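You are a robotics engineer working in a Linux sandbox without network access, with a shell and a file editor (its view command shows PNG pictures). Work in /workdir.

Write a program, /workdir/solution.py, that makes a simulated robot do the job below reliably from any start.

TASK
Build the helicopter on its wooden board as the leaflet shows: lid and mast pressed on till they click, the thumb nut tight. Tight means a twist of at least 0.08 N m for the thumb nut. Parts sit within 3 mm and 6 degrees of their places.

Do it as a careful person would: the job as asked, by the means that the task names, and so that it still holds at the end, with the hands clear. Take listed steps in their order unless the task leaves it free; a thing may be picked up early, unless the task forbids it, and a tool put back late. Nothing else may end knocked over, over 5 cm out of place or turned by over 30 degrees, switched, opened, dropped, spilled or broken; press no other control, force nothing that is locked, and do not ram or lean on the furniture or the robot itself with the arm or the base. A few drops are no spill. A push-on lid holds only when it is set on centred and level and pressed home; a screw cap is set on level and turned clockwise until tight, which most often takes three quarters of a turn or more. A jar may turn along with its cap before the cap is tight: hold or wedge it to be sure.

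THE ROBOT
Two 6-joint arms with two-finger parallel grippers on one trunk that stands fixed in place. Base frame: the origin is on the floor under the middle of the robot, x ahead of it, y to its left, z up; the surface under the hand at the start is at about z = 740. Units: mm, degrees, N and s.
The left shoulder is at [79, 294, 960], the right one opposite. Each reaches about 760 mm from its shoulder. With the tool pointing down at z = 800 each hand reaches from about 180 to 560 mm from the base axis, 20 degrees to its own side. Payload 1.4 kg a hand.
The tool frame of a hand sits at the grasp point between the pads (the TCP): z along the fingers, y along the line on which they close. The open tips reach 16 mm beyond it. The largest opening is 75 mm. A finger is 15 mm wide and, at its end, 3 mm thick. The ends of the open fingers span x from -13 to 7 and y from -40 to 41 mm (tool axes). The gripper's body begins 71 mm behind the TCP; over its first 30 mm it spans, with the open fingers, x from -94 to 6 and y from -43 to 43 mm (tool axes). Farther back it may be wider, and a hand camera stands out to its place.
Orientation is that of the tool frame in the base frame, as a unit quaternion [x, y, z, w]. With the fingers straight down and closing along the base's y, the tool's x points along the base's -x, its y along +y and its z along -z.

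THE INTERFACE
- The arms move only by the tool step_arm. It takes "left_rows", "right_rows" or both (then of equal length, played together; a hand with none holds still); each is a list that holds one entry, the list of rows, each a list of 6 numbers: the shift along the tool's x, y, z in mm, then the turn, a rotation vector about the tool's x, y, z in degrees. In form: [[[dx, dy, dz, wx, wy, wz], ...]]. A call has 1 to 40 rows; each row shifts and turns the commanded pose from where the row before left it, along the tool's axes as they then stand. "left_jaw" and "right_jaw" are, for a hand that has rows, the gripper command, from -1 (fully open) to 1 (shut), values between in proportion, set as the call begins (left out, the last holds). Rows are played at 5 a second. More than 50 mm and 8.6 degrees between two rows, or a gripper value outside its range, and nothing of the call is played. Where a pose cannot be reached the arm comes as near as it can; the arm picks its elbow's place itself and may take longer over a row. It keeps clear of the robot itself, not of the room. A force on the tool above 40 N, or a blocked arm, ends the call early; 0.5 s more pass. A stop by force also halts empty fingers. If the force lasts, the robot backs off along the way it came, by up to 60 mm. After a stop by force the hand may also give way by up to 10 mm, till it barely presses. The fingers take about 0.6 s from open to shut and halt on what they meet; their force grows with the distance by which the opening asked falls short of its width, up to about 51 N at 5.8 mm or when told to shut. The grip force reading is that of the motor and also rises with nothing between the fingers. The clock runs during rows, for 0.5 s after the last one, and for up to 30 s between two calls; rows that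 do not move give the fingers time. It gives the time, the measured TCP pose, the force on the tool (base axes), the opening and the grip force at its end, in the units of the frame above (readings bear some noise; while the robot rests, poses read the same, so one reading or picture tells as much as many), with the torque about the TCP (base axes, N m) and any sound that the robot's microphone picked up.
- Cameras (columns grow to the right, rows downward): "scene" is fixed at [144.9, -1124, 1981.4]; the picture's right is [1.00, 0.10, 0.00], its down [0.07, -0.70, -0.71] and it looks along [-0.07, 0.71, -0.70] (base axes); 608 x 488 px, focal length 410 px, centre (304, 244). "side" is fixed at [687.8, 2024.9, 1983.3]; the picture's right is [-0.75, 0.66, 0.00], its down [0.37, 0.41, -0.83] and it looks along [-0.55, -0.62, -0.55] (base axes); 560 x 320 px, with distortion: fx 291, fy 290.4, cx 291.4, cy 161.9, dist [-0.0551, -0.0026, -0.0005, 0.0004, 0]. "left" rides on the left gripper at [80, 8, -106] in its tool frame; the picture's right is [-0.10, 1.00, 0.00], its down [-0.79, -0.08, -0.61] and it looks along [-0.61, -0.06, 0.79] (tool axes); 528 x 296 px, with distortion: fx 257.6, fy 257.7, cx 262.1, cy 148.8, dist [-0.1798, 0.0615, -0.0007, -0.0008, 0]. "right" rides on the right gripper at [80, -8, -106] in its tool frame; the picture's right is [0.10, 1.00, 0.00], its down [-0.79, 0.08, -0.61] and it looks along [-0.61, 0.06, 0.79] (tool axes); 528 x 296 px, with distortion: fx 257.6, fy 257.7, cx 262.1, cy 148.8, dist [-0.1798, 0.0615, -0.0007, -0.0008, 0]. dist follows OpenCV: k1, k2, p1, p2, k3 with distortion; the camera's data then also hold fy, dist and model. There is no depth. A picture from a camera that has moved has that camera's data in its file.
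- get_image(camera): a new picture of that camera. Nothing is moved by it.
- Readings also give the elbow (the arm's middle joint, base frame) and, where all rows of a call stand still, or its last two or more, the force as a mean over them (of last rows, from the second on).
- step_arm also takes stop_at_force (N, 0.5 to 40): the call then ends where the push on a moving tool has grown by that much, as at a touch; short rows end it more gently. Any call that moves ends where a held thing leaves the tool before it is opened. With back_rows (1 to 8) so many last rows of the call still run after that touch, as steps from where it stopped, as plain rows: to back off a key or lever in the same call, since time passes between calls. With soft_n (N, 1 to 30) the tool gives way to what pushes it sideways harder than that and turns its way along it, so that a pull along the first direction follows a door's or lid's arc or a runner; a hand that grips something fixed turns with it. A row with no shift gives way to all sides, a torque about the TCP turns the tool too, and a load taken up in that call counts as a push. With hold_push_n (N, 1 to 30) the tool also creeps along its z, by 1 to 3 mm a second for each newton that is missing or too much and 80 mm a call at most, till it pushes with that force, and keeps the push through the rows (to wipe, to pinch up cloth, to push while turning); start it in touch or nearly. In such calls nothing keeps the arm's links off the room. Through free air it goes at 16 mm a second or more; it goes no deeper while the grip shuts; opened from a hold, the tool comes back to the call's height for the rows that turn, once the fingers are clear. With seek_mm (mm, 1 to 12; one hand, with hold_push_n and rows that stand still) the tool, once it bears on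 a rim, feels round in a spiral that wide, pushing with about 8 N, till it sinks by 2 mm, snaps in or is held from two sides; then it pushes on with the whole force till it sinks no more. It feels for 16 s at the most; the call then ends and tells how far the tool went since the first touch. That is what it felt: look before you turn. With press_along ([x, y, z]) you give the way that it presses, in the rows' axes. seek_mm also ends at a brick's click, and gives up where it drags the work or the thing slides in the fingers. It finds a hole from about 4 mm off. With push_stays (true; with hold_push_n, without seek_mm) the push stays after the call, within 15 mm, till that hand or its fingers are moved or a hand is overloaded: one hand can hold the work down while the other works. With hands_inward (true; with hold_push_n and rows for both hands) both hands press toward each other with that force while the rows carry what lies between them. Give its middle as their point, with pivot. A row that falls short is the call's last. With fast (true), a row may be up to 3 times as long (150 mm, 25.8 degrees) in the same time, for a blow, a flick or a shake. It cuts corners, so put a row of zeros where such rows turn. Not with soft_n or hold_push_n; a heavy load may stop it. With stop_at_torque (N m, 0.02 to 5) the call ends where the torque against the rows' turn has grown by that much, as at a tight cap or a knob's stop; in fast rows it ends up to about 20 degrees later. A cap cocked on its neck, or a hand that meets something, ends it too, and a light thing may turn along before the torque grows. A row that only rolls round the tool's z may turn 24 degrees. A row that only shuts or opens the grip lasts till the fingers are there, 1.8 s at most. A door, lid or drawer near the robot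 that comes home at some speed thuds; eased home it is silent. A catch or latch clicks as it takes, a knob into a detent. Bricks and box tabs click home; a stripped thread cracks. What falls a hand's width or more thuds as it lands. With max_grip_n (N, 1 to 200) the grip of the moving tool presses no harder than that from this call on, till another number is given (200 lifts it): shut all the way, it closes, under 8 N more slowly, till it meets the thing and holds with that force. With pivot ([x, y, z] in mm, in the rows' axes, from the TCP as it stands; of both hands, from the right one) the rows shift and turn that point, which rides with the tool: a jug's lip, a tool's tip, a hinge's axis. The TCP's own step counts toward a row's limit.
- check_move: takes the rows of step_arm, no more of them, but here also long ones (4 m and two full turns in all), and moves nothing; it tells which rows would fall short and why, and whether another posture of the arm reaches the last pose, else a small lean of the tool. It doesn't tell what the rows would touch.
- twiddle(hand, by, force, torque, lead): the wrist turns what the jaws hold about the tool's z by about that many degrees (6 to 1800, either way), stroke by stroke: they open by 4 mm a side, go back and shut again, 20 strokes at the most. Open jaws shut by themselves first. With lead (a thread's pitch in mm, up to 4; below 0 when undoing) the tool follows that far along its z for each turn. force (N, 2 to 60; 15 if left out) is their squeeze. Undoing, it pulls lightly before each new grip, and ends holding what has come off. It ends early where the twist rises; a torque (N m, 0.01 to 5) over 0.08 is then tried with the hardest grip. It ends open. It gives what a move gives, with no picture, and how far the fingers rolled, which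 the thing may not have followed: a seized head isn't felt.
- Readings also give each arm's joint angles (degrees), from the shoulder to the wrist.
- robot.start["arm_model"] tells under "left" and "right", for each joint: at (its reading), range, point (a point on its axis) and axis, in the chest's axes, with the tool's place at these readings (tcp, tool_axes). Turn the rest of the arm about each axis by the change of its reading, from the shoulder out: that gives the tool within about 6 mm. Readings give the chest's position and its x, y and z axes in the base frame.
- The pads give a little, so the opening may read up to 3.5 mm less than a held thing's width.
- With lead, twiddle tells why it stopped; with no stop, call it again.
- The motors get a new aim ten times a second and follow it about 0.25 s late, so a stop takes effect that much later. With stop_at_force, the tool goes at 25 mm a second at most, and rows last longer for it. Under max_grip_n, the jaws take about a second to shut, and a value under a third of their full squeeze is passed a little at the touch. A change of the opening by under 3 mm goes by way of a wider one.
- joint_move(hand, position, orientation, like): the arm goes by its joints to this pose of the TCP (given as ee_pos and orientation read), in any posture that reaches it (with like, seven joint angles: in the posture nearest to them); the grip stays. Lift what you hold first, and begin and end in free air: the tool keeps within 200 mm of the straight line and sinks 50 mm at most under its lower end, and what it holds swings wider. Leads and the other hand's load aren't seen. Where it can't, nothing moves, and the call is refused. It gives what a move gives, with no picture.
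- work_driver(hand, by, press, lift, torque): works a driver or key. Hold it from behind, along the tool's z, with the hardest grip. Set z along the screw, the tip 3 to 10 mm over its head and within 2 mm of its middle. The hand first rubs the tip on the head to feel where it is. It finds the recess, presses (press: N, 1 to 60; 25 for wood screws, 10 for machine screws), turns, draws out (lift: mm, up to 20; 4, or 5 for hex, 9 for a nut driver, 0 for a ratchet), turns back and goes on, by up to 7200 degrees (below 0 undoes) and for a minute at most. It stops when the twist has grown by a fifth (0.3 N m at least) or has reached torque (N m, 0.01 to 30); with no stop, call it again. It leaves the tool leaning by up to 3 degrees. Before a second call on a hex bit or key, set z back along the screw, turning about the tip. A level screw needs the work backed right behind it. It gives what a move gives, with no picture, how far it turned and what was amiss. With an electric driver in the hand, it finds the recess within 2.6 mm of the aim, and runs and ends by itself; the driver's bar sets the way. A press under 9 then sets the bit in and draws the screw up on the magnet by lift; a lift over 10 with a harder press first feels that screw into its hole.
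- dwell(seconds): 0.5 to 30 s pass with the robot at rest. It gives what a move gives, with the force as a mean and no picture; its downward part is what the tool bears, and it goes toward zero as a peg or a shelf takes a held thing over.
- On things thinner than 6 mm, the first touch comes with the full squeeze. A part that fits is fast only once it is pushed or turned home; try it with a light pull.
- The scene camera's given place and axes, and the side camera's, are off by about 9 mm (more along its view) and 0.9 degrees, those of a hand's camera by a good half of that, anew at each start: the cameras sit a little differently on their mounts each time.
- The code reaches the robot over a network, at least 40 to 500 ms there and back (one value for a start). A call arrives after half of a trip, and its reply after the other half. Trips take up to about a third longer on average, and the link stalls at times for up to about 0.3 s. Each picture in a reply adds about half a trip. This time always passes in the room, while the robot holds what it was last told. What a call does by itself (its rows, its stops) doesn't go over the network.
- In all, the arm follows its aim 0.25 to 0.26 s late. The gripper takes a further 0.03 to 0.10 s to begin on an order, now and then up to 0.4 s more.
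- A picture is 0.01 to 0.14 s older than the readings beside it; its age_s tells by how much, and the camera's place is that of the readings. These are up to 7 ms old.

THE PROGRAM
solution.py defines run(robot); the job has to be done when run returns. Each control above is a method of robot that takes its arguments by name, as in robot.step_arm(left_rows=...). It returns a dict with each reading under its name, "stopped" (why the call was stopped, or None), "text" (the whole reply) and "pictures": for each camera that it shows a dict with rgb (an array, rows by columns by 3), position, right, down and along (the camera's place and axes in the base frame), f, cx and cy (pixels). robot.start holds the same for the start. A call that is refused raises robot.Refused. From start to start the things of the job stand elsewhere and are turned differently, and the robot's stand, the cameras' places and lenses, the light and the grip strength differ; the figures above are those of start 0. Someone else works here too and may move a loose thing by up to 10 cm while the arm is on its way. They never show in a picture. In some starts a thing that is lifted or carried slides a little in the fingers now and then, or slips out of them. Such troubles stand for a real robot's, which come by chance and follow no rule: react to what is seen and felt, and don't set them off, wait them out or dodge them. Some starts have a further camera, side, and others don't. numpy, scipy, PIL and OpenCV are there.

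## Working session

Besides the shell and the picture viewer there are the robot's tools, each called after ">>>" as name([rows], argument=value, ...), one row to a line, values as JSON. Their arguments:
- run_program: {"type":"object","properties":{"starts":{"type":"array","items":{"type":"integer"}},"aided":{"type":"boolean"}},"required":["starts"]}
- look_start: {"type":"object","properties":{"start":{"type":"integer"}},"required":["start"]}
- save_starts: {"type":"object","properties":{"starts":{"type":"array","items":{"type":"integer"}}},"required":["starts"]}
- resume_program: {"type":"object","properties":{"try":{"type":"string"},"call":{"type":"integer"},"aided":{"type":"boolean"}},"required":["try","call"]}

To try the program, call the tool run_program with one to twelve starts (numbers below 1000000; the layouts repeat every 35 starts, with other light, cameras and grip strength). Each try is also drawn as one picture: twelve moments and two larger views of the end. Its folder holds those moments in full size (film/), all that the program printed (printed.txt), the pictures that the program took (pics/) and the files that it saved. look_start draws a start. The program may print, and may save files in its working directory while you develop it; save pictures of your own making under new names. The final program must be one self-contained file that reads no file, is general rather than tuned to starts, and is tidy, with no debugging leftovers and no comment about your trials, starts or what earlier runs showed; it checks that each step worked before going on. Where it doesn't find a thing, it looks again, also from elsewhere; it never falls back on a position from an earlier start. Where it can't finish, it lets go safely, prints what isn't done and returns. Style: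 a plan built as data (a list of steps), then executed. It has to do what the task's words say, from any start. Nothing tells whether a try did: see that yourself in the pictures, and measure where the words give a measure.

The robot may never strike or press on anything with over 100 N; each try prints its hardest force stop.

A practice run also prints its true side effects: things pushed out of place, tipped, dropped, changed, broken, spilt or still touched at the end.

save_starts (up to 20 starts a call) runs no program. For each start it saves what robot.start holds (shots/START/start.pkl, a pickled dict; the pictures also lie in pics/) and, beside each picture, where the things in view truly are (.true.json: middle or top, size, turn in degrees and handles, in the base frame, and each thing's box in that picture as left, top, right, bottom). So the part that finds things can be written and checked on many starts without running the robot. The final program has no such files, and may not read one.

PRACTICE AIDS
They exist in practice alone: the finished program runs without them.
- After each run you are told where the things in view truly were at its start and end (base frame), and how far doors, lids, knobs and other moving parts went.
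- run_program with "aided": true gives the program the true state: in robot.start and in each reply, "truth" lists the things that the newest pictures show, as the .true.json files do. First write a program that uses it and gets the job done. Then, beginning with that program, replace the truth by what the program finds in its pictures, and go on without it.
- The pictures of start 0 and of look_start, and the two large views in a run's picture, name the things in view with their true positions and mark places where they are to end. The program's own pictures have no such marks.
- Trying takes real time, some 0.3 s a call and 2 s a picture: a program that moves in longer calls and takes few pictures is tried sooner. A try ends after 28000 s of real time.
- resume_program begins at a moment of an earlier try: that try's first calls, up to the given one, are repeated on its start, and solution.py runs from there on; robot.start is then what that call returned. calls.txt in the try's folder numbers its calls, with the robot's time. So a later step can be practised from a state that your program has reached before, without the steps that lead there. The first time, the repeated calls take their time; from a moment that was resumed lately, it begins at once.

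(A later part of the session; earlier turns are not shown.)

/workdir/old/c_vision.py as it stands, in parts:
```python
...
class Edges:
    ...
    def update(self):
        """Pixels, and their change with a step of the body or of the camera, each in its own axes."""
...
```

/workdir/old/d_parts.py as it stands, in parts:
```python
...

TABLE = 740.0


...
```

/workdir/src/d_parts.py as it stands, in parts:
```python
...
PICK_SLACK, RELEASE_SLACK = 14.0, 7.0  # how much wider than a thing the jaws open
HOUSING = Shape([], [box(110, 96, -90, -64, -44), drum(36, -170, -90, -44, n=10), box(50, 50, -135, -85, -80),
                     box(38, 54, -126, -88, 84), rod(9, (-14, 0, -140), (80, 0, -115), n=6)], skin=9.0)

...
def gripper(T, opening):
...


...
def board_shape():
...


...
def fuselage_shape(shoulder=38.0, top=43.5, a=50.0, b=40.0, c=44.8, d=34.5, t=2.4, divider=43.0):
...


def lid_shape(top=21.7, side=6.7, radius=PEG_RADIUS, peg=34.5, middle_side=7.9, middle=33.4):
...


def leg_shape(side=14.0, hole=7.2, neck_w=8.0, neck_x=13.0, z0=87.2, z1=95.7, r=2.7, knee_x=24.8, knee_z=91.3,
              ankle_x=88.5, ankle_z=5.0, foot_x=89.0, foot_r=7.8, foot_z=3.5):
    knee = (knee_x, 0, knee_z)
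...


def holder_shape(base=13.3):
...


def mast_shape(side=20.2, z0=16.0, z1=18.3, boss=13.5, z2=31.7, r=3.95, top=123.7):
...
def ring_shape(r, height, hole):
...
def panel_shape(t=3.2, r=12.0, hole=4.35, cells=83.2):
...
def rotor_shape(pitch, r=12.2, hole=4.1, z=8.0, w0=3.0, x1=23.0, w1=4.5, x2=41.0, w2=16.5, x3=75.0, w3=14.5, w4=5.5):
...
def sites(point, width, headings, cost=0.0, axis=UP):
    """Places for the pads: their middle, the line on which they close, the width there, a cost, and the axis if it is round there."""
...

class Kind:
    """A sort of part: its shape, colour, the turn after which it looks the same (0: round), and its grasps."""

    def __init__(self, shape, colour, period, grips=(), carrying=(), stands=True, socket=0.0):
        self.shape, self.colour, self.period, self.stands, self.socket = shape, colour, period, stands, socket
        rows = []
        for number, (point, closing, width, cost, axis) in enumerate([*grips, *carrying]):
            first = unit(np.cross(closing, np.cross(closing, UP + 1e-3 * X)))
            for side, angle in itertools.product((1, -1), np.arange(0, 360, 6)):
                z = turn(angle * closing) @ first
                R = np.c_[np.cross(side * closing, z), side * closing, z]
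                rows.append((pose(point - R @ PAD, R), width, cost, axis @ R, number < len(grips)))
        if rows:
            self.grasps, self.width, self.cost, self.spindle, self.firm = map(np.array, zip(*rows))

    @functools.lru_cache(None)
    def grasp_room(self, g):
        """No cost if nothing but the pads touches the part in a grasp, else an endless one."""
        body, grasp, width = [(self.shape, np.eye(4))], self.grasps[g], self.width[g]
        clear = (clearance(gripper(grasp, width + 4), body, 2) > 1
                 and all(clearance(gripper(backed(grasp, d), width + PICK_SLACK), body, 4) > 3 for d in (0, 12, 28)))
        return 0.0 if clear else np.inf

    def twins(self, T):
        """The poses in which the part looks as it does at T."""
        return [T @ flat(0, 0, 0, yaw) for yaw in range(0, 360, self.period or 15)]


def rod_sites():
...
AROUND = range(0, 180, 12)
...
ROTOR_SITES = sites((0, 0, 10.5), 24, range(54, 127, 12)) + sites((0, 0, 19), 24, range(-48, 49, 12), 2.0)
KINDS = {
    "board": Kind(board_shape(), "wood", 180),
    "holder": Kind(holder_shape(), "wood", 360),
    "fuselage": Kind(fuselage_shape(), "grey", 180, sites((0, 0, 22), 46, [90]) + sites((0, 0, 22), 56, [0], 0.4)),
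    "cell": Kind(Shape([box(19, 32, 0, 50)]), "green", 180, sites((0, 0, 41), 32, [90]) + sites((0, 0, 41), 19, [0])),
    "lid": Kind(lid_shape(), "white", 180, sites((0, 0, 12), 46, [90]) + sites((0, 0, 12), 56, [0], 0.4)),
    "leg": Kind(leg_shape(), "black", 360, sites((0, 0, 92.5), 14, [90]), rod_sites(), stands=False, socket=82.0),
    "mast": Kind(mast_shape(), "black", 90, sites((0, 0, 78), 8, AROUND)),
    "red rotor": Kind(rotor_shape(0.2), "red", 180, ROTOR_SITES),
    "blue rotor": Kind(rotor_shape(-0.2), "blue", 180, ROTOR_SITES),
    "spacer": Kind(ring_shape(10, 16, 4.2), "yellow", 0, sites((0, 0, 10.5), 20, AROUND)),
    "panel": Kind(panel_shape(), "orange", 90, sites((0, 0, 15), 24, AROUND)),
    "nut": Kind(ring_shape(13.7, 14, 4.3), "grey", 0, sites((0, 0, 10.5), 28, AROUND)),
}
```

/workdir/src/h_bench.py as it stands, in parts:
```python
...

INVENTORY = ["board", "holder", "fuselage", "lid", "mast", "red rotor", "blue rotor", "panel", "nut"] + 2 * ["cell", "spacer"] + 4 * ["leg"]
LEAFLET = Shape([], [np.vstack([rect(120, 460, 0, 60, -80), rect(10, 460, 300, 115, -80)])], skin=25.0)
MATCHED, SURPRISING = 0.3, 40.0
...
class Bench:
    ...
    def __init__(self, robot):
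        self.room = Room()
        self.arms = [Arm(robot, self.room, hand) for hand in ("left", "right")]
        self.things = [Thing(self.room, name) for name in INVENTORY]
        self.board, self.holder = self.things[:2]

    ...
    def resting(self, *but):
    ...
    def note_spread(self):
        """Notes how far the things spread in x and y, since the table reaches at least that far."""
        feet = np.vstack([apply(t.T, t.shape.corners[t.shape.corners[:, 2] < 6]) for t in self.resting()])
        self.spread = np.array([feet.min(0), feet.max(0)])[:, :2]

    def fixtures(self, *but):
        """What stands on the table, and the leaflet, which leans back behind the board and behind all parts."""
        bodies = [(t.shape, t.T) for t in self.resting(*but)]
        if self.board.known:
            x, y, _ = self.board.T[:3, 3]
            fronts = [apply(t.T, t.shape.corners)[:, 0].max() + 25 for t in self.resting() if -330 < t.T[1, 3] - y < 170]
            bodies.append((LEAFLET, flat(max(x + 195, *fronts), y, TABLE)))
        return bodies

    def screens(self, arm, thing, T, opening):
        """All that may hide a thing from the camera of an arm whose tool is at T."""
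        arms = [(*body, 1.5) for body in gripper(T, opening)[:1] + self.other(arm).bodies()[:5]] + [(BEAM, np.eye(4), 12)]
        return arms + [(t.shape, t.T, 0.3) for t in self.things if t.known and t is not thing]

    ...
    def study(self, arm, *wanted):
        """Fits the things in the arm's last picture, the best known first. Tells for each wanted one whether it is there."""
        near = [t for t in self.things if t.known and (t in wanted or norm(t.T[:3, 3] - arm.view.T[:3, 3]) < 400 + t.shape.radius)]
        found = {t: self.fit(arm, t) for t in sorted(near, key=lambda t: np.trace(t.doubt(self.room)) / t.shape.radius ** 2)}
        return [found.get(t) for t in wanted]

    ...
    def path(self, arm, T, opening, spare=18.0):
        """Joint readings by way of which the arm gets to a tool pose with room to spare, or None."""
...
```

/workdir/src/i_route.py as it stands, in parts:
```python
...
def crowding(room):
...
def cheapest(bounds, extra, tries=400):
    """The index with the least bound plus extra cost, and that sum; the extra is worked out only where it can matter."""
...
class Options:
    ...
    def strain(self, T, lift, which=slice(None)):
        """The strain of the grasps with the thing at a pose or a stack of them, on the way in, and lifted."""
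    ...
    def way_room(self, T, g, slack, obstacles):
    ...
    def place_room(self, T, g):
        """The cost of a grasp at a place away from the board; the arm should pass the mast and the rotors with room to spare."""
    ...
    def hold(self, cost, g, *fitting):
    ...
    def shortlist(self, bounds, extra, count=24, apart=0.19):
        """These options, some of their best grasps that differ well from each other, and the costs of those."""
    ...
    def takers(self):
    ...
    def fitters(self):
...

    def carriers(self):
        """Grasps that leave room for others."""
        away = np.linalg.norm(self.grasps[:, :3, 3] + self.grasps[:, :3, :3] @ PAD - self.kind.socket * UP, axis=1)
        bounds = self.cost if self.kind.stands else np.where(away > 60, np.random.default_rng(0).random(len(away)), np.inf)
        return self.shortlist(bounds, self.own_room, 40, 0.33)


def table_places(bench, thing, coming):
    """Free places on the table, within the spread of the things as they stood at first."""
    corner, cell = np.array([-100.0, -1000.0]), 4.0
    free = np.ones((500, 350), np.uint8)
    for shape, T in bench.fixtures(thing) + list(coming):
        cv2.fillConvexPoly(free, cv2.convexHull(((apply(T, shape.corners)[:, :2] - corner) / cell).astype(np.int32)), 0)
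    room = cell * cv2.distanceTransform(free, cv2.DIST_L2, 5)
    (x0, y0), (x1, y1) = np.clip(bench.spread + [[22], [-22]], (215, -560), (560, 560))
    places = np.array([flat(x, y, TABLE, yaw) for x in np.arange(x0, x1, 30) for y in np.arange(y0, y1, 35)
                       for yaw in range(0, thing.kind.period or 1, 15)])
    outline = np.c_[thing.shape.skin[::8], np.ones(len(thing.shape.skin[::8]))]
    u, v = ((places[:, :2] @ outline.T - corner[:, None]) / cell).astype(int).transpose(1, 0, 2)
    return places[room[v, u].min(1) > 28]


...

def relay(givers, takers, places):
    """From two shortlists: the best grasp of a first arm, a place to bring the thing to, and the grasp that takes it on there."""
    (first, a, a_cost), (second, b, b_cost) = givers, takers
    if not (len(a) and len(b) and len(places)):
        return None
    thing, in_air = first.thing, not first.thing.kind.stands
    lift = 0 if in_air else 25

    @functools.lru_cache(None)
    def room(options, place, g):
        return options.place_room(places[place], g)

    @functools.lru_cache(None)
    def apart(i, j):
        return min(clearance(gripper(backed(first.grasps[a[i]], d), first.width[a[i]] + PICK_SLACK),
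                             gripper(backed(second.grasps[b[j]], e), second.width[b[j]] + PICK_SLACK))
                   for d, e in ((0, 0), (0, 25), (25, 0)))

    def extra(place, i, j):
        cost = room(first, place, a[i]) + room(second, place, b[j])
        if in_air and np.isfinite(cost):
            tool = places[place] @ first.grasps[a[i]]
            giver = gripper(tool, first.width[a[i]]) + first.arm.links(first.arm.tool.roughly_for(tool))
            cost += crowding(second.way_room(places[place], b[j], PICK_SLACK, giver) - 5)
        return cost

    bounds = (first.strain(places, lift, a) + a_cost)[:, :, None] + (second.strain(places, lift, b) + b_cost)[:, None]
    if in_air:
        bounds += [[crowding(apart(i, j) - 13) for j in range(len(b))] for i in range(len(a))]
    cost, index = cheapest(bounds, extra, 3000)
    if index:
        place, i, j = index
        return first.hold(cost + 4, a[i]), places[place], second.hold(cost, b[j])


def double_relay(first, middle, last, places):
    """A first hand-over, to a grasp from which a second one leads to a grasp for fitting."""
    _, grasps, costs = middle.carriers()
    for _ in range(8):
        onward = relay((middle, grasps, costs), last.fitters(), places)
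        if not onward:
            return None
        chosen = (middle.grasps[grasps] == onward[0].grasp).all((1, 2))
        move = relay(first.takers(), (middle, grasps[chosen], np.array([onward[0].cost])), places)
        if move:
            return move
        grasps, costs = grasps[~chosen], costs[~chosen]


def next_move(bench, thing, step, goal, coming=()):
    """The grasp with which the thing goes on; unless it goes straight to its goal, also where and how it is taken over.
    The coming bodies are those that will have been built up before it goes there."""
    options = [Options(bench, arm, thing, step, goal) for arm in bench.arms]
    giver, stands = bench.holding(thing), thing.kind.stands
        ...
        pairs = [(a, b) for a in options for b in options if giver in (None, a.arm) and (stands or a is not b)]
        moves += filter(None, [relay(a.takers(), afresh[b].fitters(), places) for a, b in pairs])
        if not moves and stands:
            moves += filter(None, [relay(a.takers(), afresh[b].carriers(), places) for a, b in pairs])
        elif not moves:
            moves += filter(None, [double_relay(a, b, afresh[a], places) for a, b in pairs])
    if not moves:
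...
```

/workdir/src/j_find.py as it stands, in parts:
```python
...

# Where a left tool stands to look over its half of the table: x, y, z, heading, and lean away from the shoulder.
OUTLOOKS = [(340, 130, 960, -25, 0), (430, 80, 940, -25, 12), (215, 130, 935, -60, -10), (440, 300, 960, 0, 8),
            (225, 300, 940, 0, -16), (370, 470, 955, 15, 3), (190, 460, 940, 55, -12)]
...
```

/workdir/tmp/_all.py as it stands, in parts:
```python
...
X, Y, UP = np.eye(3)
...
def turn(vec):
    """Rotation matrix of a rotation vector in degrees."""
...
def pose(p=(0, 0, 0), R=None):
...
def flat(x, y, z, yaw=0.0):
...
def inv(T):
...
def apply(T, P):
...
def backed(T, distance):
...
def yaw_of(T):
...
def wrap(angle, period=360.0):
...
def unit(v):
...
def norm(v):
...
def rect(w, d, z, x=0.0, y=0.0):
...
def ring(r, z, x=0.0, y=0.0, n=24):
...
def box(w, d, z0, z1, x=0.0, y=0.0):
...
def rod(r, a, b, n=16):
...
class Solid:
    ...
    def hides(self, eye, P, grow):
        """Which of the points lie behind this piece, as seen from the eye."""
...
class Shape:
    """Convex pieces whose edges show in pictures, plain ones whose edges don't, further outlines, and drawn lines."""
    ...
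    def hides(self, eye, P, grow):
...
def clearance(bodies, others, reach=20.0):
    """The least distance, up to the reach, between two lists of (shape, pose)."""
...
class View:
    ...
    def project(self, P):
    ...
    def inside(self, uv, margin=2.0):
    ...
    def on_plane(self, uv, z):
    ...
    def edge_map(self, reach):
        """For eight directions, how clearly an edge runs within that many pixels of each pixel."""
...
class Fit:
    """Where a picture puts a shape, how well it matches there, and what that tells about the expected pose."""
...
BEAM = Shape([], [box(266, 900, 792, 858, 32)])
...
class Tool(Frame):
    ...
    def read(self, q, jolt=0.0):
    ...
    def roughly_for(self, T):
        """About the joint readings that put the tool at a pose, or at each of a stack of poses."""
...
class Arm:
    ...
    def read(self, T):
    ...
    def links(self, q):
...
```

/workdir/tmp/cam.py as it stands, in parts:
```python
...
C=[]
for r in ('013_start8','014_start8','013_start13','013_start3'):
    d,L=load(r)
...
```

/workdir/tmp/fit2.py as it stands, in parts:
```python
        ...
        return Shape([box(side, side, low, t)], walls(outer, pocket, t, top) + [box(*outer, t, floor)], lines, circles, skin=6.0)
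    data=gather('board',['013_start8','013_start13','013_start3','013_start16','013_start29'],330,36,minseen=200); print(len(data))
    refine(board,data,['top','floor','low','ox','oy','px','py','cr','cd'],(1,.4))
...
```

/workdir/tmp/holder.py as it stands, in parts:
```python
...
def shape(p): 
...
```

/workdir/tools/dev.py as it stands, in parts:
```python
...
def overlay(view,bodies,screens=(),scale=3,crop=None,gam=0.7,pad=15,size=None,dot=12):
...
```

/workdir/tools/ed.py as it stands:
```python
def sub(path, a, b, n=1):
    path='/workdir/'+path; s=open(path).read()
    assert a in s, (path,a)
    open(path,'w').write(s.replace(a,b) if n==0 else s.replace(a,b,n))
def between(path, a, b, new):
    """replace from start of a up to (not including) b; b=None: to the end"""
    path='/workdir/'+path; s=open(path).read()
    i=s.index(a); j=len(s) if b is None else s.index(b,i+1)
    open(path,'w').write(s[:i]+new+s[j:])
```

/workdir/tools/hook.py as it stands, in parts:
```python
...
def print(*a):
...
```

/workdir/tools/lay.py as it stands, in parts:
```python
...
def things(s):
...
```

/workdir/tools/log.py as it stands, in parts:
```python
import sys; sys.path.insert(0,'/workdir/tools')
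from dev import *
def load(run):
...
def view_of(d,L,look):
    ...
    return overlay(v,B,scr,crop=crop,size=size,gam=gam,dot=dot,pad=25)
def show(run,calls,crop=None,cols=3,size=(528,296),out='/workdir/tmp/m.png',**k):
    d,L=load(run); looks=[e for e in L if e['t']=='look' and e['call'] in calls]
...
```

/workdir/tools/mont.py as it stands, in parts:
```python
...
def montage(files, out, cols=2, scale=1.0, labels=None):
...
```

```bash
cd /workdir; export OMP_NUM_THREADS=1 OPENBLAS_NUM_THREADS=1; python - <<'EOF'
import sys; sys.path.insert(0,'/workdir/tools')
from ed import *
sub('src/d_parts.py','''box(38, 54, -126, -88, 84), rod(9, (-14, 0, -140), (80, 0, -115), n=6)], skin=9.0)''',
'''apply(pose((86, 0, -114), turn((0, -38, 0))), box(28, 52, -14, 14)), rod(9, (-14, 0, -131), (80, 0, -116), n=6)], skin=9.0)''')
between('src/d_parts.py','class Kind:','        rows = []','''def leaflet_shape():
    sheet = np.array([(0, 210, 2), (0, -210, 2), (130, -210, 269), (130, 210, 269)], float)
    return Shape([], [np.vstack([rect(190, 440, 0, 80), rect(30, 440, 280, 130)])], [(sheet, unit((-2, 0, 1)))], skin=20.0)


def dots(xs, ys, z):
    return np.array([(x, y, z) for x in xs for y in ys], float)


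class Kind:
    """A sort of part: its shape, its colours, the turn after which it looks the same (0: round), and its grasps.
    The points of its first colour lie in a ring. Grasps for carrying are not firm enough for fitting."""

    def __init__(self, shape, marks, period, grips=(), carrying=(), stands=True, socket=0.0):
        self.shape, self.marks, self.period, self.stands, self.socket = shape, marks, period, stands, socket
        top = np.flatnonzero(shape.sharp & (np.maximum(shape.face_a[:, 2], shape.face_b[:, 2]) > 0.4))
        top = top[~shape.hides(1e4 * UP, shape.P[top], -0.15)]
        self.probes = np.random.default_rng(0).permutation(top)[:48]  # edge points that show from above
''')
sub('src/d_parts.py','np.arange(0, 360, 6)','np.arange(0, 360, 4)')
between('src/d_parts.py','KINDS = {',None,'''KINDS = {
    "board": Kind(board_shape(), [("wood", ring(70, 20, n=8)), ("wood", rect(190, 190, 20))], 180),
    "holder": Kind(holder_shape(), [("wood", ring(5, 76, n=4)), ("wood", dots((-10, 4), (-72, -38, 38, 72), 80))], 360),
    "leaflet": Kind(leaflet_shape(), [], 360),
    "fuselage": Kind(fuselage_shape(), [("dim", ring(11, 42, n=8)), ("pale", ring(46, 0, n=8))], 180,
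                     sites((0, 0, 22), 46, [90]) + sites((0, 0, 22), 56, [0], 0.4)),
    "cell": Kind(Shape([box(19, 32, 0, 50)]), [("green", ring(5, 48, n=4)), ("green", box(13, 26, 4, 47))], 180,
                 sites((0, 0, 41), 32, [90]) + sites((0, 0, 41), 19, [0])),
    "lid": Kind(lid_shape(), [("light", ring(14, 22, n=8)), ("pale", ring(46, 0, n=8))], 180,
                sites((0, 0, 12), 46, [90]) + sites((0, 0, 12), 56, [0], 0.4)),
    "leg": Kind(leg_shape(), [], 360, sites((0, 0, 92.5), 14, [90]), rod_sites(), stands=False, socket=82.0),
    "mast": Kind(mast_shape(), [("dark", ring(22, 18, n=8)), ("pale", ring(45, 0, n=8))], 90, sites((0, 0, 78), 8, AROUND)),
    **{f"{colour} rotor": Kind(rotor_shape(pitch), [(colour, ring(8, 15, n=6)), (colour, dots((-135, -90, 90, 135), [0], 8)),
                                                    ("dark", dots((-55, 55), [0], 8))], 180, ROTOR_SITES)
       for colour, pitch in (("red", 0.2), ("blue", -0.2))},
    "spacer": Kind(ring_shape(10, 16, 4.2), [("yellow", ring(7, 15, n=6))], 0, sites((0, 0, 10.5), 20, AROUND)),
    "panel": Kind(panel_shape(), [("orange", ring(30, 3, n=8)), ("dark", ring(6, 15, n=4))], 90, sites((0, 0, 15), 24, AROUND)),
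    "nut": Kind(ring_shape(13.7, 14, 4.3), [("light", ring(9, 14, n=6)), ("dim", dots([0], [0], 13)), ("pale", ring(24, 0, n=8))], 0,
                sites((0, 0, 10.5), 28, AROUND), sites((0, 0, 14), 28, AROUND, 1.5)),
}


''')
# hand-over chains
between('src/i_route.py','    def carriers(self):','def table_places','''    def carriers(self):
        """Grasps from which the thing can be passed on."""
        mixed = np.random.default_rng(0).random(len(self.cost))
        askew = np.abs(self.spindle[:, 2]) if not self.kind.stands else 0
        return self.shortlist(np.where(askew < 0.6, self.cost / 4 + mixed, np.inf), self.own_room, 48, 0.45)


''')
between('src/i_route.py','def relay(','def next_move','''@functools.lru_cache(None)
def hands_apart(grasp, width, other_grasp, other_width):
    """The room between two hands on one thing, also while one of them comes or goes."""
    A, B = (np.frombuffer(g).reshape(4, 4) for g in (grasp, other_grasp))
    room = 20.0
    for a, b in ((0, 0), (0, 25), (25, 0)):
        if room > 12:
            room = clearance(gripper(backed(A, a), width + PICK_SLACK), gripper(backed(B, b), other_width + PICK_SLACK), room)
    return room


def relay_bounds(givers, takers, places):
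    """The least cost for each place, each grasp of a first shortlist and each of a second."""
    (first, a, a_cost), (second, b, b_cost) = givers, takers
    lift = 25 * first.kind.stands
    bounds = (first.strain(places, lift, a) + a_cost)[:, :, None] + (second.strain(places, lift, b) + b_cost)[:, None] + 4
    if not first.kind.stands:
        for i, j in np.argwhere(np.isfinite(bounds).any(0)):
            room = hands_apart(first.grasps[a[i]].tobytes(), first.width[a[i]], second.grasps[b[j]].tobytes(), second.width[b[j]])
            bounds[:, i, j] += crowding(room - 13)
    return bounds


def relay(givers, takers, places):
    """From two shortlists: the best grasp of a first arm, a place to bring the thing to, and the grasp that takes it on there."""
    (first, a, _), (second, b, _) = givers, takers

    @functools.lru_cache(None)
    def room(options, place, g):
        return options.place_room(places[place], g)

    def extra(place, i, j):
        cost = room(first, place, a[i]) + room(second, place, b[j])
        if np.isfinite(cost) and not first.kind.stands:
            tool = places[place] @ first.grasps[a[i]]
            giver = gripper(tool, first.width[a[i]]) + first.arm.links(first.arm.tool.roughly_for(tool))
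            cost += crowding(second.way_room(places[place], b[j], PICK_SLACK, giver) - 5)
        return cost

    cost, index = cheapest(relay_bounds(givers, takers, places), extra, 3000)
    return index and (first.hold(cost, a[index[1]]), places[index[0]], second.hold(cost, b[index[2]]))


def leading_to(options, takers, places):
    """A shortlist of grasps from which one of another shortlist can take over."""
    _, grasps, costs = options.carriers()
    costs = relay_bounds((options, grasps, costs), takers, places).min((0, 2), initial=np.inf)
    best = np.argsort(costs)[:min(14, np.isfinite(costs).sum())]
    return options, grasps[best], costs[best]


''')
between('src/i_route.py','        moves += filter(None, [relay(a.takers(), afresh[b].fitters()','    if not moves:\n        raise','''        onward = {o: afresh[o].fitters() for o in options}
        for _ in range(3):
            moves += filter(None, [relay(a.takers(), onward[b], places) for a, b in pairs])
            if moves:
                break
            onward = {a: afresh[a].carriers() if stands else leading_to(afresh[a], onward[b], places) for a, b in (options, options[::-1])}
''')
sub('src/i_route.py','''    return places[room[v, u].min(1) > 28]''','''    return places[room[v, u].min(1) > 28]''')
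# leaflet as a thing
sub('src/h_bench.py','INVENTORY = ["board", "holder", ','INVENTORY = ["board", "holder", "leaflet", ')
between('src/h_bench.py','LEAFLET = ','MATCHED','')
sub('src/h_bench.py','self.board, self.holder = self.things[:2]','self.board, self.holder, self.leaflet = self.things[:3]')
between('src/h_bench.py','    def fixtures','    def screens','''    def fixtures(self, *but):
        return [(t.shape, t.T) for t in self.resting(*but)]

''')
sub('src/h_bench.py','for t in self.resting()])','for t in self.resting(self.leaflet)])')
sub('src/h_bench.py','''        near = [t for t in self.things if t.known and (t in wanted or norm(t.T[:3, 3] - arm.view.T[:3, 3]) < 400 + t.shape.radius)]''',
'''        near = [t for t in self.things if t.known and t is not self.leaflet
                and (t in wanted or norm(t.T[:3, 3] - arm.view.T[:3, 3]) < 400 + t.shape.radius)]''')
between('src/j_find.py','# Where a left','OUTLOOKS','''HUES = {"red": (-10, 10), "orange": (6, 23), "wood": (22, 40), "yellow": (35, 60), "green": (110, 150), "blue": (205, 235)}
SEARCHED = np.array([[165.0, -660.0], [850.0, 660.0]])


class Scan:
    """A picture, made ready for a search for things that stand on the table."""

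    def __init__(self, view, screens):
        self.view, self.screens = view, screens
        low, high = view.rgb.min(2), view.rgb.max(2)
        white = np.median(view.rgb[(low > 0.8 * high) & (high >= np.percentile(high, 55)) | (high == high.max())], axis=0)
        hue, saturation, value = cv2.split(cv2.cvtColor((view.rgb / white).astype(np.float32), cv2.COLOR_RGB2HSV))
        self.colours = {name: (np.abs(wrap(hue - (a + b) / 2)) < (b - a) / 2) & (saturation > 0.28) & (value > 0.22)
                        for name, (a, b) in HUES.items()}
        busy, pale = cv2.GaussianBlur(view.edge_map(0).max(0), (0, 0), 7) > 0.025, (saturation < 0.2) & (value > 0.42)
        self.colours.update(pale=pale, light=pale & busy & (value > 0.6), dim=(saturation < 0.3) & busy & (value < 0.9),
                            dark=(saturation < 0.45) & (value < 0.5))
        pixels = np.mgrid[1:view.size[1]:3, 1:view.size[0]:3][::-1].transpose(1, 2, 0)
        hidden = view.hidden(view.on_plane(pixels, TABLE + 2), screens).reshape(pixels.shape[:2]).astype(np.uint8)
        self.open = cv2.resize(cv2.dilate(hidden, np.ones((3, 3))), tuple(view.size), interpolation=cv2.INTER_NEAREST) == 0

    def pixels(self, P):
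        """The columns and rows of points, and which of them show."""
        uv = self.view.project(P)
        u, v = np.moveaxis(np.clip(uv + 0.5, 0, self.view.size - 1).astype(np.int32), -1, 0)
        return u, v, self.view.inside(uv) & self.open[v, u]

    def colour_share(self, marks, places, R):
        """For a thing at each of the places, the least share of any of its marks that has the right colour."""
        shares = [np.ones(len(places))]
        for colour, points in marks:
            u, v, shown = self.pixels(places[:, None] + points @ R.T)
            shares.append(np.where(shown, self.colours[colour][v, u], 0.55).mean(1))
        return np.min(shares, axis=0)

    def edge_strength(self, kind, places, R, reach):
        """For a thing at each of the places, how clear the edges on its top are, and which of them show."""
        P, tangent = kind.shape.P[kind.probes] @ R.T, kind.shape.tangent[kind.probes] @ R.T
        u, v, shown = self.pixels(places[:, None] + P)
        middles = places[:, None] + P.mean(0)
        C, run = apply(inv(self.view.T), middles), tangent @ self.view.T[:3, :3]
        run = run[:, :2] - run[:, 2:] * C[..., :2] / C[..., 2:]
        layer = np.round(np.arctan2(run[..., 0], -run[..., 1]) * 8 / np.pi).astype(int) % 8
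        return self.view.edge_map(reach)[layer, v, u], shown

    def proposals(self, kind):
        """The few poses on the table at which the picture looks most like a kind of thing."""
        radius = np.linalg.norm(kind.shape.corners[:, :2], axis=1).max()
        stride, reach = (2.0, 0) if radius < 15 else (3.0, 1) if radius < 70 else (5.0, 2)
        places = np.mgrid[SEARCHED[0, 0]:SEARCHED[1, 0]:stride, SEARCHED[0, 1]:SEARCHED[1, 1]:stride, TABLE:TABLE + 1].reshape(3, -1).T
        places = places[self.view.inside(self.view.project(places))]
        places = places[self.colour_share(kind.marks[:1], places, np.eye(3)) > 0.7]
        rows = [np.zeros((0, 4))]
        for yaw in np.linspace(0, kind.period, int(np.radians(kind.period) * radius / stride / 1.4) + 1, endpoint=False):
            R = turn((0, 0, yaw))
            share = self.colour_share(kind.marks[1:], places, R)
            strength, shown = self.edge_strength(kind, places[share > 0.58], R, reach)
            scores = np.where(shown, strength, 0.1).mean(1) + 0.1 * share[share > 0.58]
            rows.append(np.c_[scores, places[share > 0.58, :2], np.full(len(scores), yaw)])
        rows = np.vstack(rows)
        for _ in range(4):
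            if len(rows):
                _, x, y, yaw = rows[rows[:, 0].argmax()]
                yield flat(x, y, TABLE, yaw)
                alike = np.abs(wrap(rows[:, 3] - yaw, kind.period or 360)) < 30
                rows = rows[~alike | (np.hypot(rows[:, 1] - x, rows[:, 2] - y) > 15)]

    def fits(self, kind):
        """The fits that bear out a proposal, each with the pose that it began from; the best come first."""
        found = []
        for T in self.proposals(kind):
            sight = np.r_[kind.shape.middle - (inv(T) @ self.view.T)[:3, 3], 0, 0, 0]
            doubt = np.diag([2.0, 2.0, 1.0, 1.0, 1.0, 3.0]) ** 2 + np.outer(sight, sight) * 0.015 ** 2
            fit = Fit(self.view, kind.shape, T, doubt, self.screens)
            shown = self.edge_strength(kind, fit.T[None, :3, 3], fit.T[:3, :3], 0)[1].mean()
            share = self.colour_share(kind.marks, fit.T[None, :3, 3], fit.T[:3, :3])[0]
            found.append((fit.match, fit.seen, shown, share, T, fit))
        return found


# Where a left''')
sub('src/j_find.py','# Where a left# Where a left','# Where a left') if '# Where a left# Where a left' in open('/workdir/src/j_find.py').read() else None
sub('src/j_find.py','# Where a leftOUTLOOKS','# Where a left tool stands to look over its half of the table: x, y, z, heading, and lean away from the shoulder.\nOUTLOOKS')
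EOF
cat > tmp/det.py <<'EOF'
import sys; sys.path.insert(0,'/workdir/tools')
from log import *
names=sys.argv[2].split(',') if len(sys.argv)>2 else [k for k in KINDS if KINDS[k].marks]
T_=collections.Counter(); G=collections.defaultdict(list); B=collections.defaultdict(list)
for r in sys.argv[1].split(','):
    d,L=load(r); looks=[e for e in L if e['t']=='look'][:14]; last=looks[-1]['things']; best=collections.defaultdict(list)
    for n_,e in enumerate(looks):
        v=view_of(d,L,e); k=int(e['hand']=='right'); a=e['arms']
        rob=[(*g,2) for g in gripper(a[k][0],a[k][2])[:1]+gripper(a[1-k][0],a[1-k][2])]+[(BEAM,np.eye(4),12)]
        t0=time.time(); S0=Scan(v,rob); S1=Scan(v,rob+[(KINDS['board'].shape,last[0][1],3)]); T_['scan']+=(time.time()-t0)/2
        for n in names:
            t0=time.time()
            for m,seen,shown,share,T,f in (S0 if n=='board' else S1).fits(KINDS[n]):
                near=[(i,norm(x[1][:2,3]-f.T[:2,3]),abs(wrap(yaw_of(x[1])-yaw_of(f.T),KINDS[n].period or 1))) for i,x in enumerate(last) if x[0]==n]
                i,dist,ang=min(near,key=lambda x:x[1])
                if shown<.5 or share<.6 or seen<20: continue
                if dist<22 and ang<10: best[n,i].append(round(m,2))
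                else: B[n].append((round(m,2),r[9:],n_,seen,round(shown,1),round(share,1),round(dist),round(ang)))
            T_[n]+=time.time()-t0
    print(r,' '.join(f"{x[0][:4]}:{sorted(set(best[x[0],i]))[::-1][:3]}".replace(' ','').replace('0.','.') for i,x in enumerate(last) if x[0] in names).replace('np.float64',''))
for n in B: print(n,len(B[n]),str(sorted(B[n])[::-1][:3]).replace('np.float64',''))
print({k:round(v) for k,v in T_.items()})
EOF
python tmp/det.py 013_start13,013_start8 | tr -d '()'
```

```text
013_start13 boar:[.75,.73,.72] hold:[.65] fuse:[.6,.49] lid:[.64,.58] mast:[.63,.61,.57] red:[.63,.62,.59] blue:[.66,.6,.57] pane:[.87,.74,.67] nut:[.78,.72,.71] cell:[.81,.8,.77] spac:[.88,.86,.83] cell:[.85,.83,.82] spac:[.82,.7,.68]
013_start8 boar:[.77,.71,.7] hold:[.68,.41] fuse:[.59,.58] lid:[.68,.67,.25] mast:[.61,.43,.34] red:[.63,.61,.59] blue:[.65,.64,.62] pane:[.82,.67] nut:[.77,.76,.75] cell:[.83,.77,.66] spac:[.88,.87,.84] cell:[.81,.78,.77] spac:[.88,.67,.31]
board 34 [0.79, '13', 0, 241, 0.5, 0.8, 1, 90, 0.69, '8', 0, 288, 0.6, 0.9, 0, 90, 0.66, '13', 1, 320, 0.8, 0.8, 0, 90]
holder 35 [0.73, '8', 0, 215, 0.6, 0.8, 12, 180, 0.69, '13', 1, 316, 0.8, 0.9, 12, 179, 0.61, '8', 1, 306, 0.8, 0.8, 31, 1]
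fuselage 94 [0.34, '13', 7, 213, 1.0, 0.9, 38, 73, 0.33, '13', 7, 218, 1.0, 0.9, 15, 51, 0.32, '13', 11, 300, 0.8, 0.8, 457, 50]
cell 22 [0.47, '13', 2, 107, 1.0, 0.8, 13, 89, 0.44, '8', 5, 106, 1.0, 0.8, 9, 90, 0.41, '8', 0, 144, 1.0, 0.6, 2, 65]
lid 102 [0.43, '8', 9, 324, 1.0, 0.8, 547, 66, 0.36, '8', 6, 333, 1.0, 1.0, 8, 90, 0.33, '8', 4, 314, 1.0, 1.0, 5, 89]
mast 54 [0.64, '13', 9, 309, 1.0, 0.9, 2, 34, 0.63, '13', 13, 262, 1.0, 1.0, 3, 32, 0.63, '13', 9, 306, 1.0, 0.9, 2, 24]
nut 80 [0.4, '8', 7, 47, 0.7, 0.8, 588, 0, 0.38, '8', 12, 65, 1.0, 0.7, 22, 0, 0.38, '13', 12, 44, 1.0, 0.8, 606, 0]
panel 11 [0.35, '8', 0, 219, 0.7, 0.8, 8, 30, 0.35, '8', 0, 210, 0.7, 0.8, 8, 28, 0.32, '13', 12, 334, 0.7, 0.8, 1, 27]
{'scan': 2, 'board': 4, 'holder': 3, 'fuselage': 37, 'cell': 2, 'lid': 110, 'mast': 5, 'red rotor': 1, 'blue rotor': 1, 'spacer': 3, 'panel': 2, 'nut': 7}
```

```bash
cd /workdir; export OMP_NUM_THREADS=1 OPENBLAS_NUM_THREADS=1; cat > tmp/leaf.py <<'EOF'
import sys; sys.path.insert(0,'/workdir/tools')
from log import *
ims=[]; ims2=[]
places=np.mgrid[500:850:6.,-350:150:8.,740:741].reshape(3,-1).T; yaws=np.arange(-15,15.1,1.5)
for r in ('013_start13','013_start8','013_start2','013_start29','013_start3','013_start16'):
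    d,L=load(r); looks=[e for e in L if e['t']=='look'][:14]; tot=0; t0=time.time()
    for e in looks:
        v=view_of(d,L,e); k=int(e['hand']=='right'); a=e['arms']
        S=Scan(v,[(*g,2) for g in gripper(a[k][0],a[k][2])[:1]])
        if e is looks[0] or e is looks[1] or e is looks[3] or e in (looks[8:9]) or e is looks[10]:
            tot=tot+np.array([np.where(sh,st,.15).mean(1) for st,sh in (S.edge_strength(KINDS['leaflet'],places,turn((0,0,y)),2) for y in yaws)])
    i,j=np.unravel_index(tot.argmax(),tot.shape); T=flat(*places[j],yaws[i]); far=np.abs(places-places[j]).max(1)>25
    print(r,places[j],yaws[i],tot.max().round(2),tot[:,far].max().round(2),round(time.time()-t0))
    ims.append(overlay(view_of(d,L,looks[8]),[(KINDS['leaflet'].shape,T)],size=(400,225),dot=12)[::-1,::-1].copy())
    lk=[e for e in L if e['t']=='look' and any(e['things'][i][0]=='fuselage' for i in e['wanted'])]
    if len(ims2)<6:
      for e in (lk[0],lk[-2]):
        i=[i for i,x in enumerate(e['things']) if x[0]=='fuselage'][0]; v=view_of(d,L,e); u=v.project(apply(e['things'][i][1],[(0,0,22)]))[0].astype(int)
        ims2.append(cv2.resize(v.rgb[max(u[1]-45,0):u[1]+45,max(u[0]-80,0):u[0]+80,::-1].astype(np.uint8)[::-1,::-1],(400,225),interpolation=cv2.INTER_CUBIC))
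montage(ims+ims2,'/workdir/tmp/m.png',3,1,['']*12)
EOF
sed -i 's/ or e in (looks\[8:9\])/ or e is looks[8]/' tmp/leaf.py; python tmp/leaf.py
```

```text
013_start13 [ 500. -350.  740.] -15.0 nan nan 2
013_start8 [ 500. -350.  740.] -15.0 nan nan 2
013_start2 [ 500. -350.  740.] -15.0 nan nan 2
013_start29 [ 500. -350.  740.] -15.0 nan nan 2
013_start3 [ 500. -350.  740.] -15.0 nan nan 2
013_start16 [ 500. -350.  740.] -15.0 nan nan 2/workdir/tmp/_all.py:1434: RuntimeWarning: Mean of empty slice.
  middles = places[:, None] + P.mean(0)
numpy/_core/_methods.py:136: RuntimeWarning: invalid value encountered in divide
  ret = um.true_divide(
/workdir/tmp/leaf.py:11: RuntimeWarning: Mean of empty slice.
  tot=tot+np.array([np.where(sh,st,.15).mean(1) for st,sh in (S.edge_strength(KINDS['leaflet'],places,turn((0,0,y)),2) for y in yaws)])
```

View /workdir/tmp/m.png

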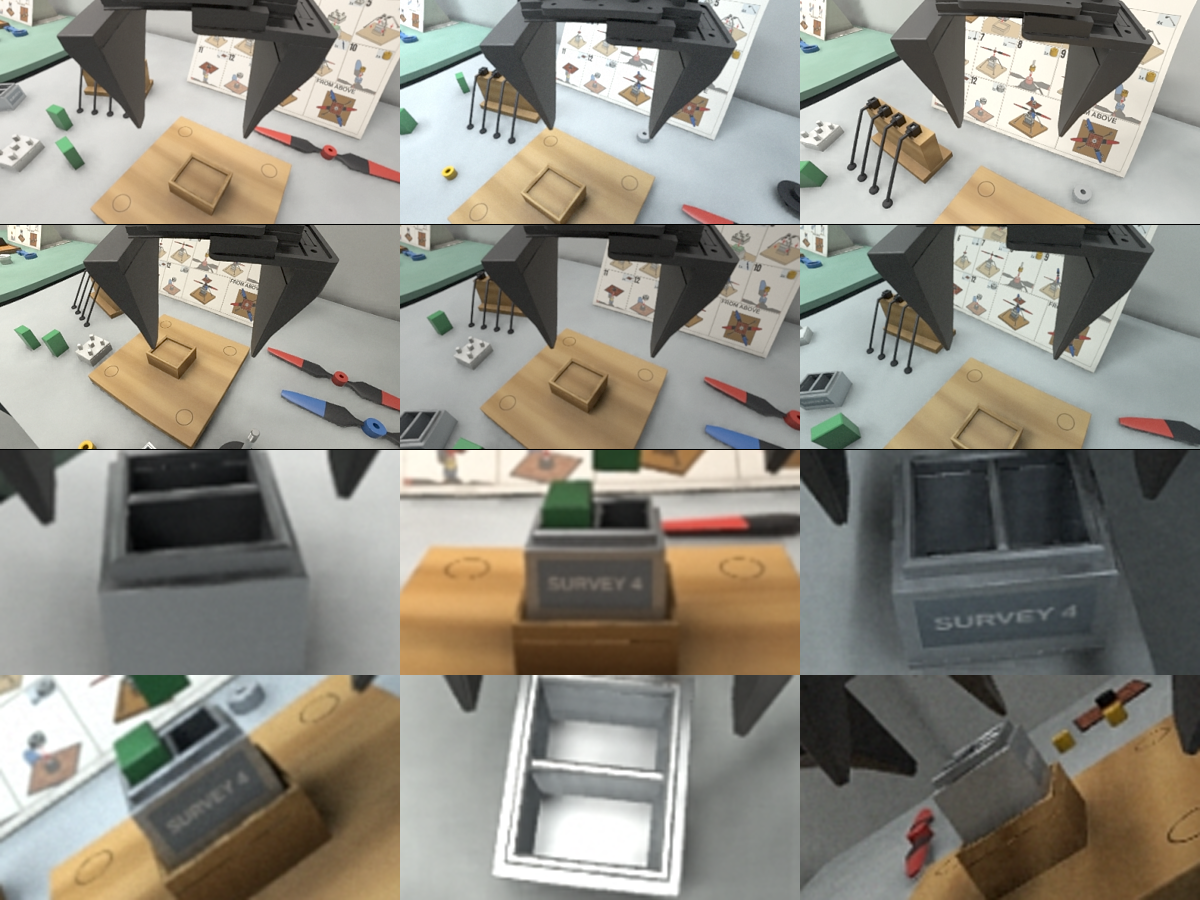

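```bash
cd /workdir; export OMP_NUM_THREADS=1 OPENBLAS_NUM_THREADS=1; python - <<'EOF'
import sys; sys.path.insert(0,'/workdir/tools')
from ed import *
sub('src/d_parts.py','''        top = top[~shape.hides(1e4 * UP, shape.P[top], -0.15)]''','''        top = top[~shape.hides(1e4 * UP, shape.P[top], -0.15) | (len(marks) == 0)]''')
s=open('/workdir/tmp/leaf.py').read()
i=s.index("    lk=[e"); j=s.index("montage(")
s=s[:i]+'''    for e in [e for e in L if e['t']=='look']:
        tr=[t for x in L if x['t']=='image' and x['n']==e['n'] for t in x['truth'] if t['name']=='fuselage']
        if not tr: continue
        T=flat(*tr[0]['centre'],tr[0]['yaw']); c=(inv(T)@e['arms'][e['hand']=='right'][1])[:3,3]
        if abs(c[1])>.6*norm(c) and norm(c)<260 and c[2]>0 and sum(x==np.sign(c[1]) for x,_ in side)<3 and (np.sign(c[1]),r) not in side:
            v=view_of(d,L,e); u=v.project(T[None,:3,3])[0].astype(int)
            if not v.inside(u,40) or u[1]>170: continue
            side.append((np.sign(c[1]),r))
            ims2.append(cv2.resize(v.rgb[max(u[1]-45,0):u[1]+45,max(u[0]-80,0):u[0]+80,::-1].astype(np.uint8)[::-1,::-1],(400,225),interpolation=cv2.INTER_CUBIC))
'''+s[j:].replace("['']*12","['']*6+[str(x) for x,_ in side]")
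s=s.replace("ims2=[]","ims2=[]; side=[]")
open('/workdir/tmp/leaf.py','w').write(s)
EOF
python tmp/leaf.py
```

```text
013_start13 [ 722. -102.  740.] 4.5 2.02 1.96 4
013_start8 [680.  -6. 740.] 4.5 1.87 1.74 5
013_start2 [ 584. -190.  740.] 4.5 2.03 1.97 5
013_start29 [722. 114. 740.] -1.5 1.9 1.69 5
013_start3 [ 722. -110.  740.] 4.5 1.92 1.82 5
013_start16 [638.  42. 740.] -4.5 1.94 1.85 5
```

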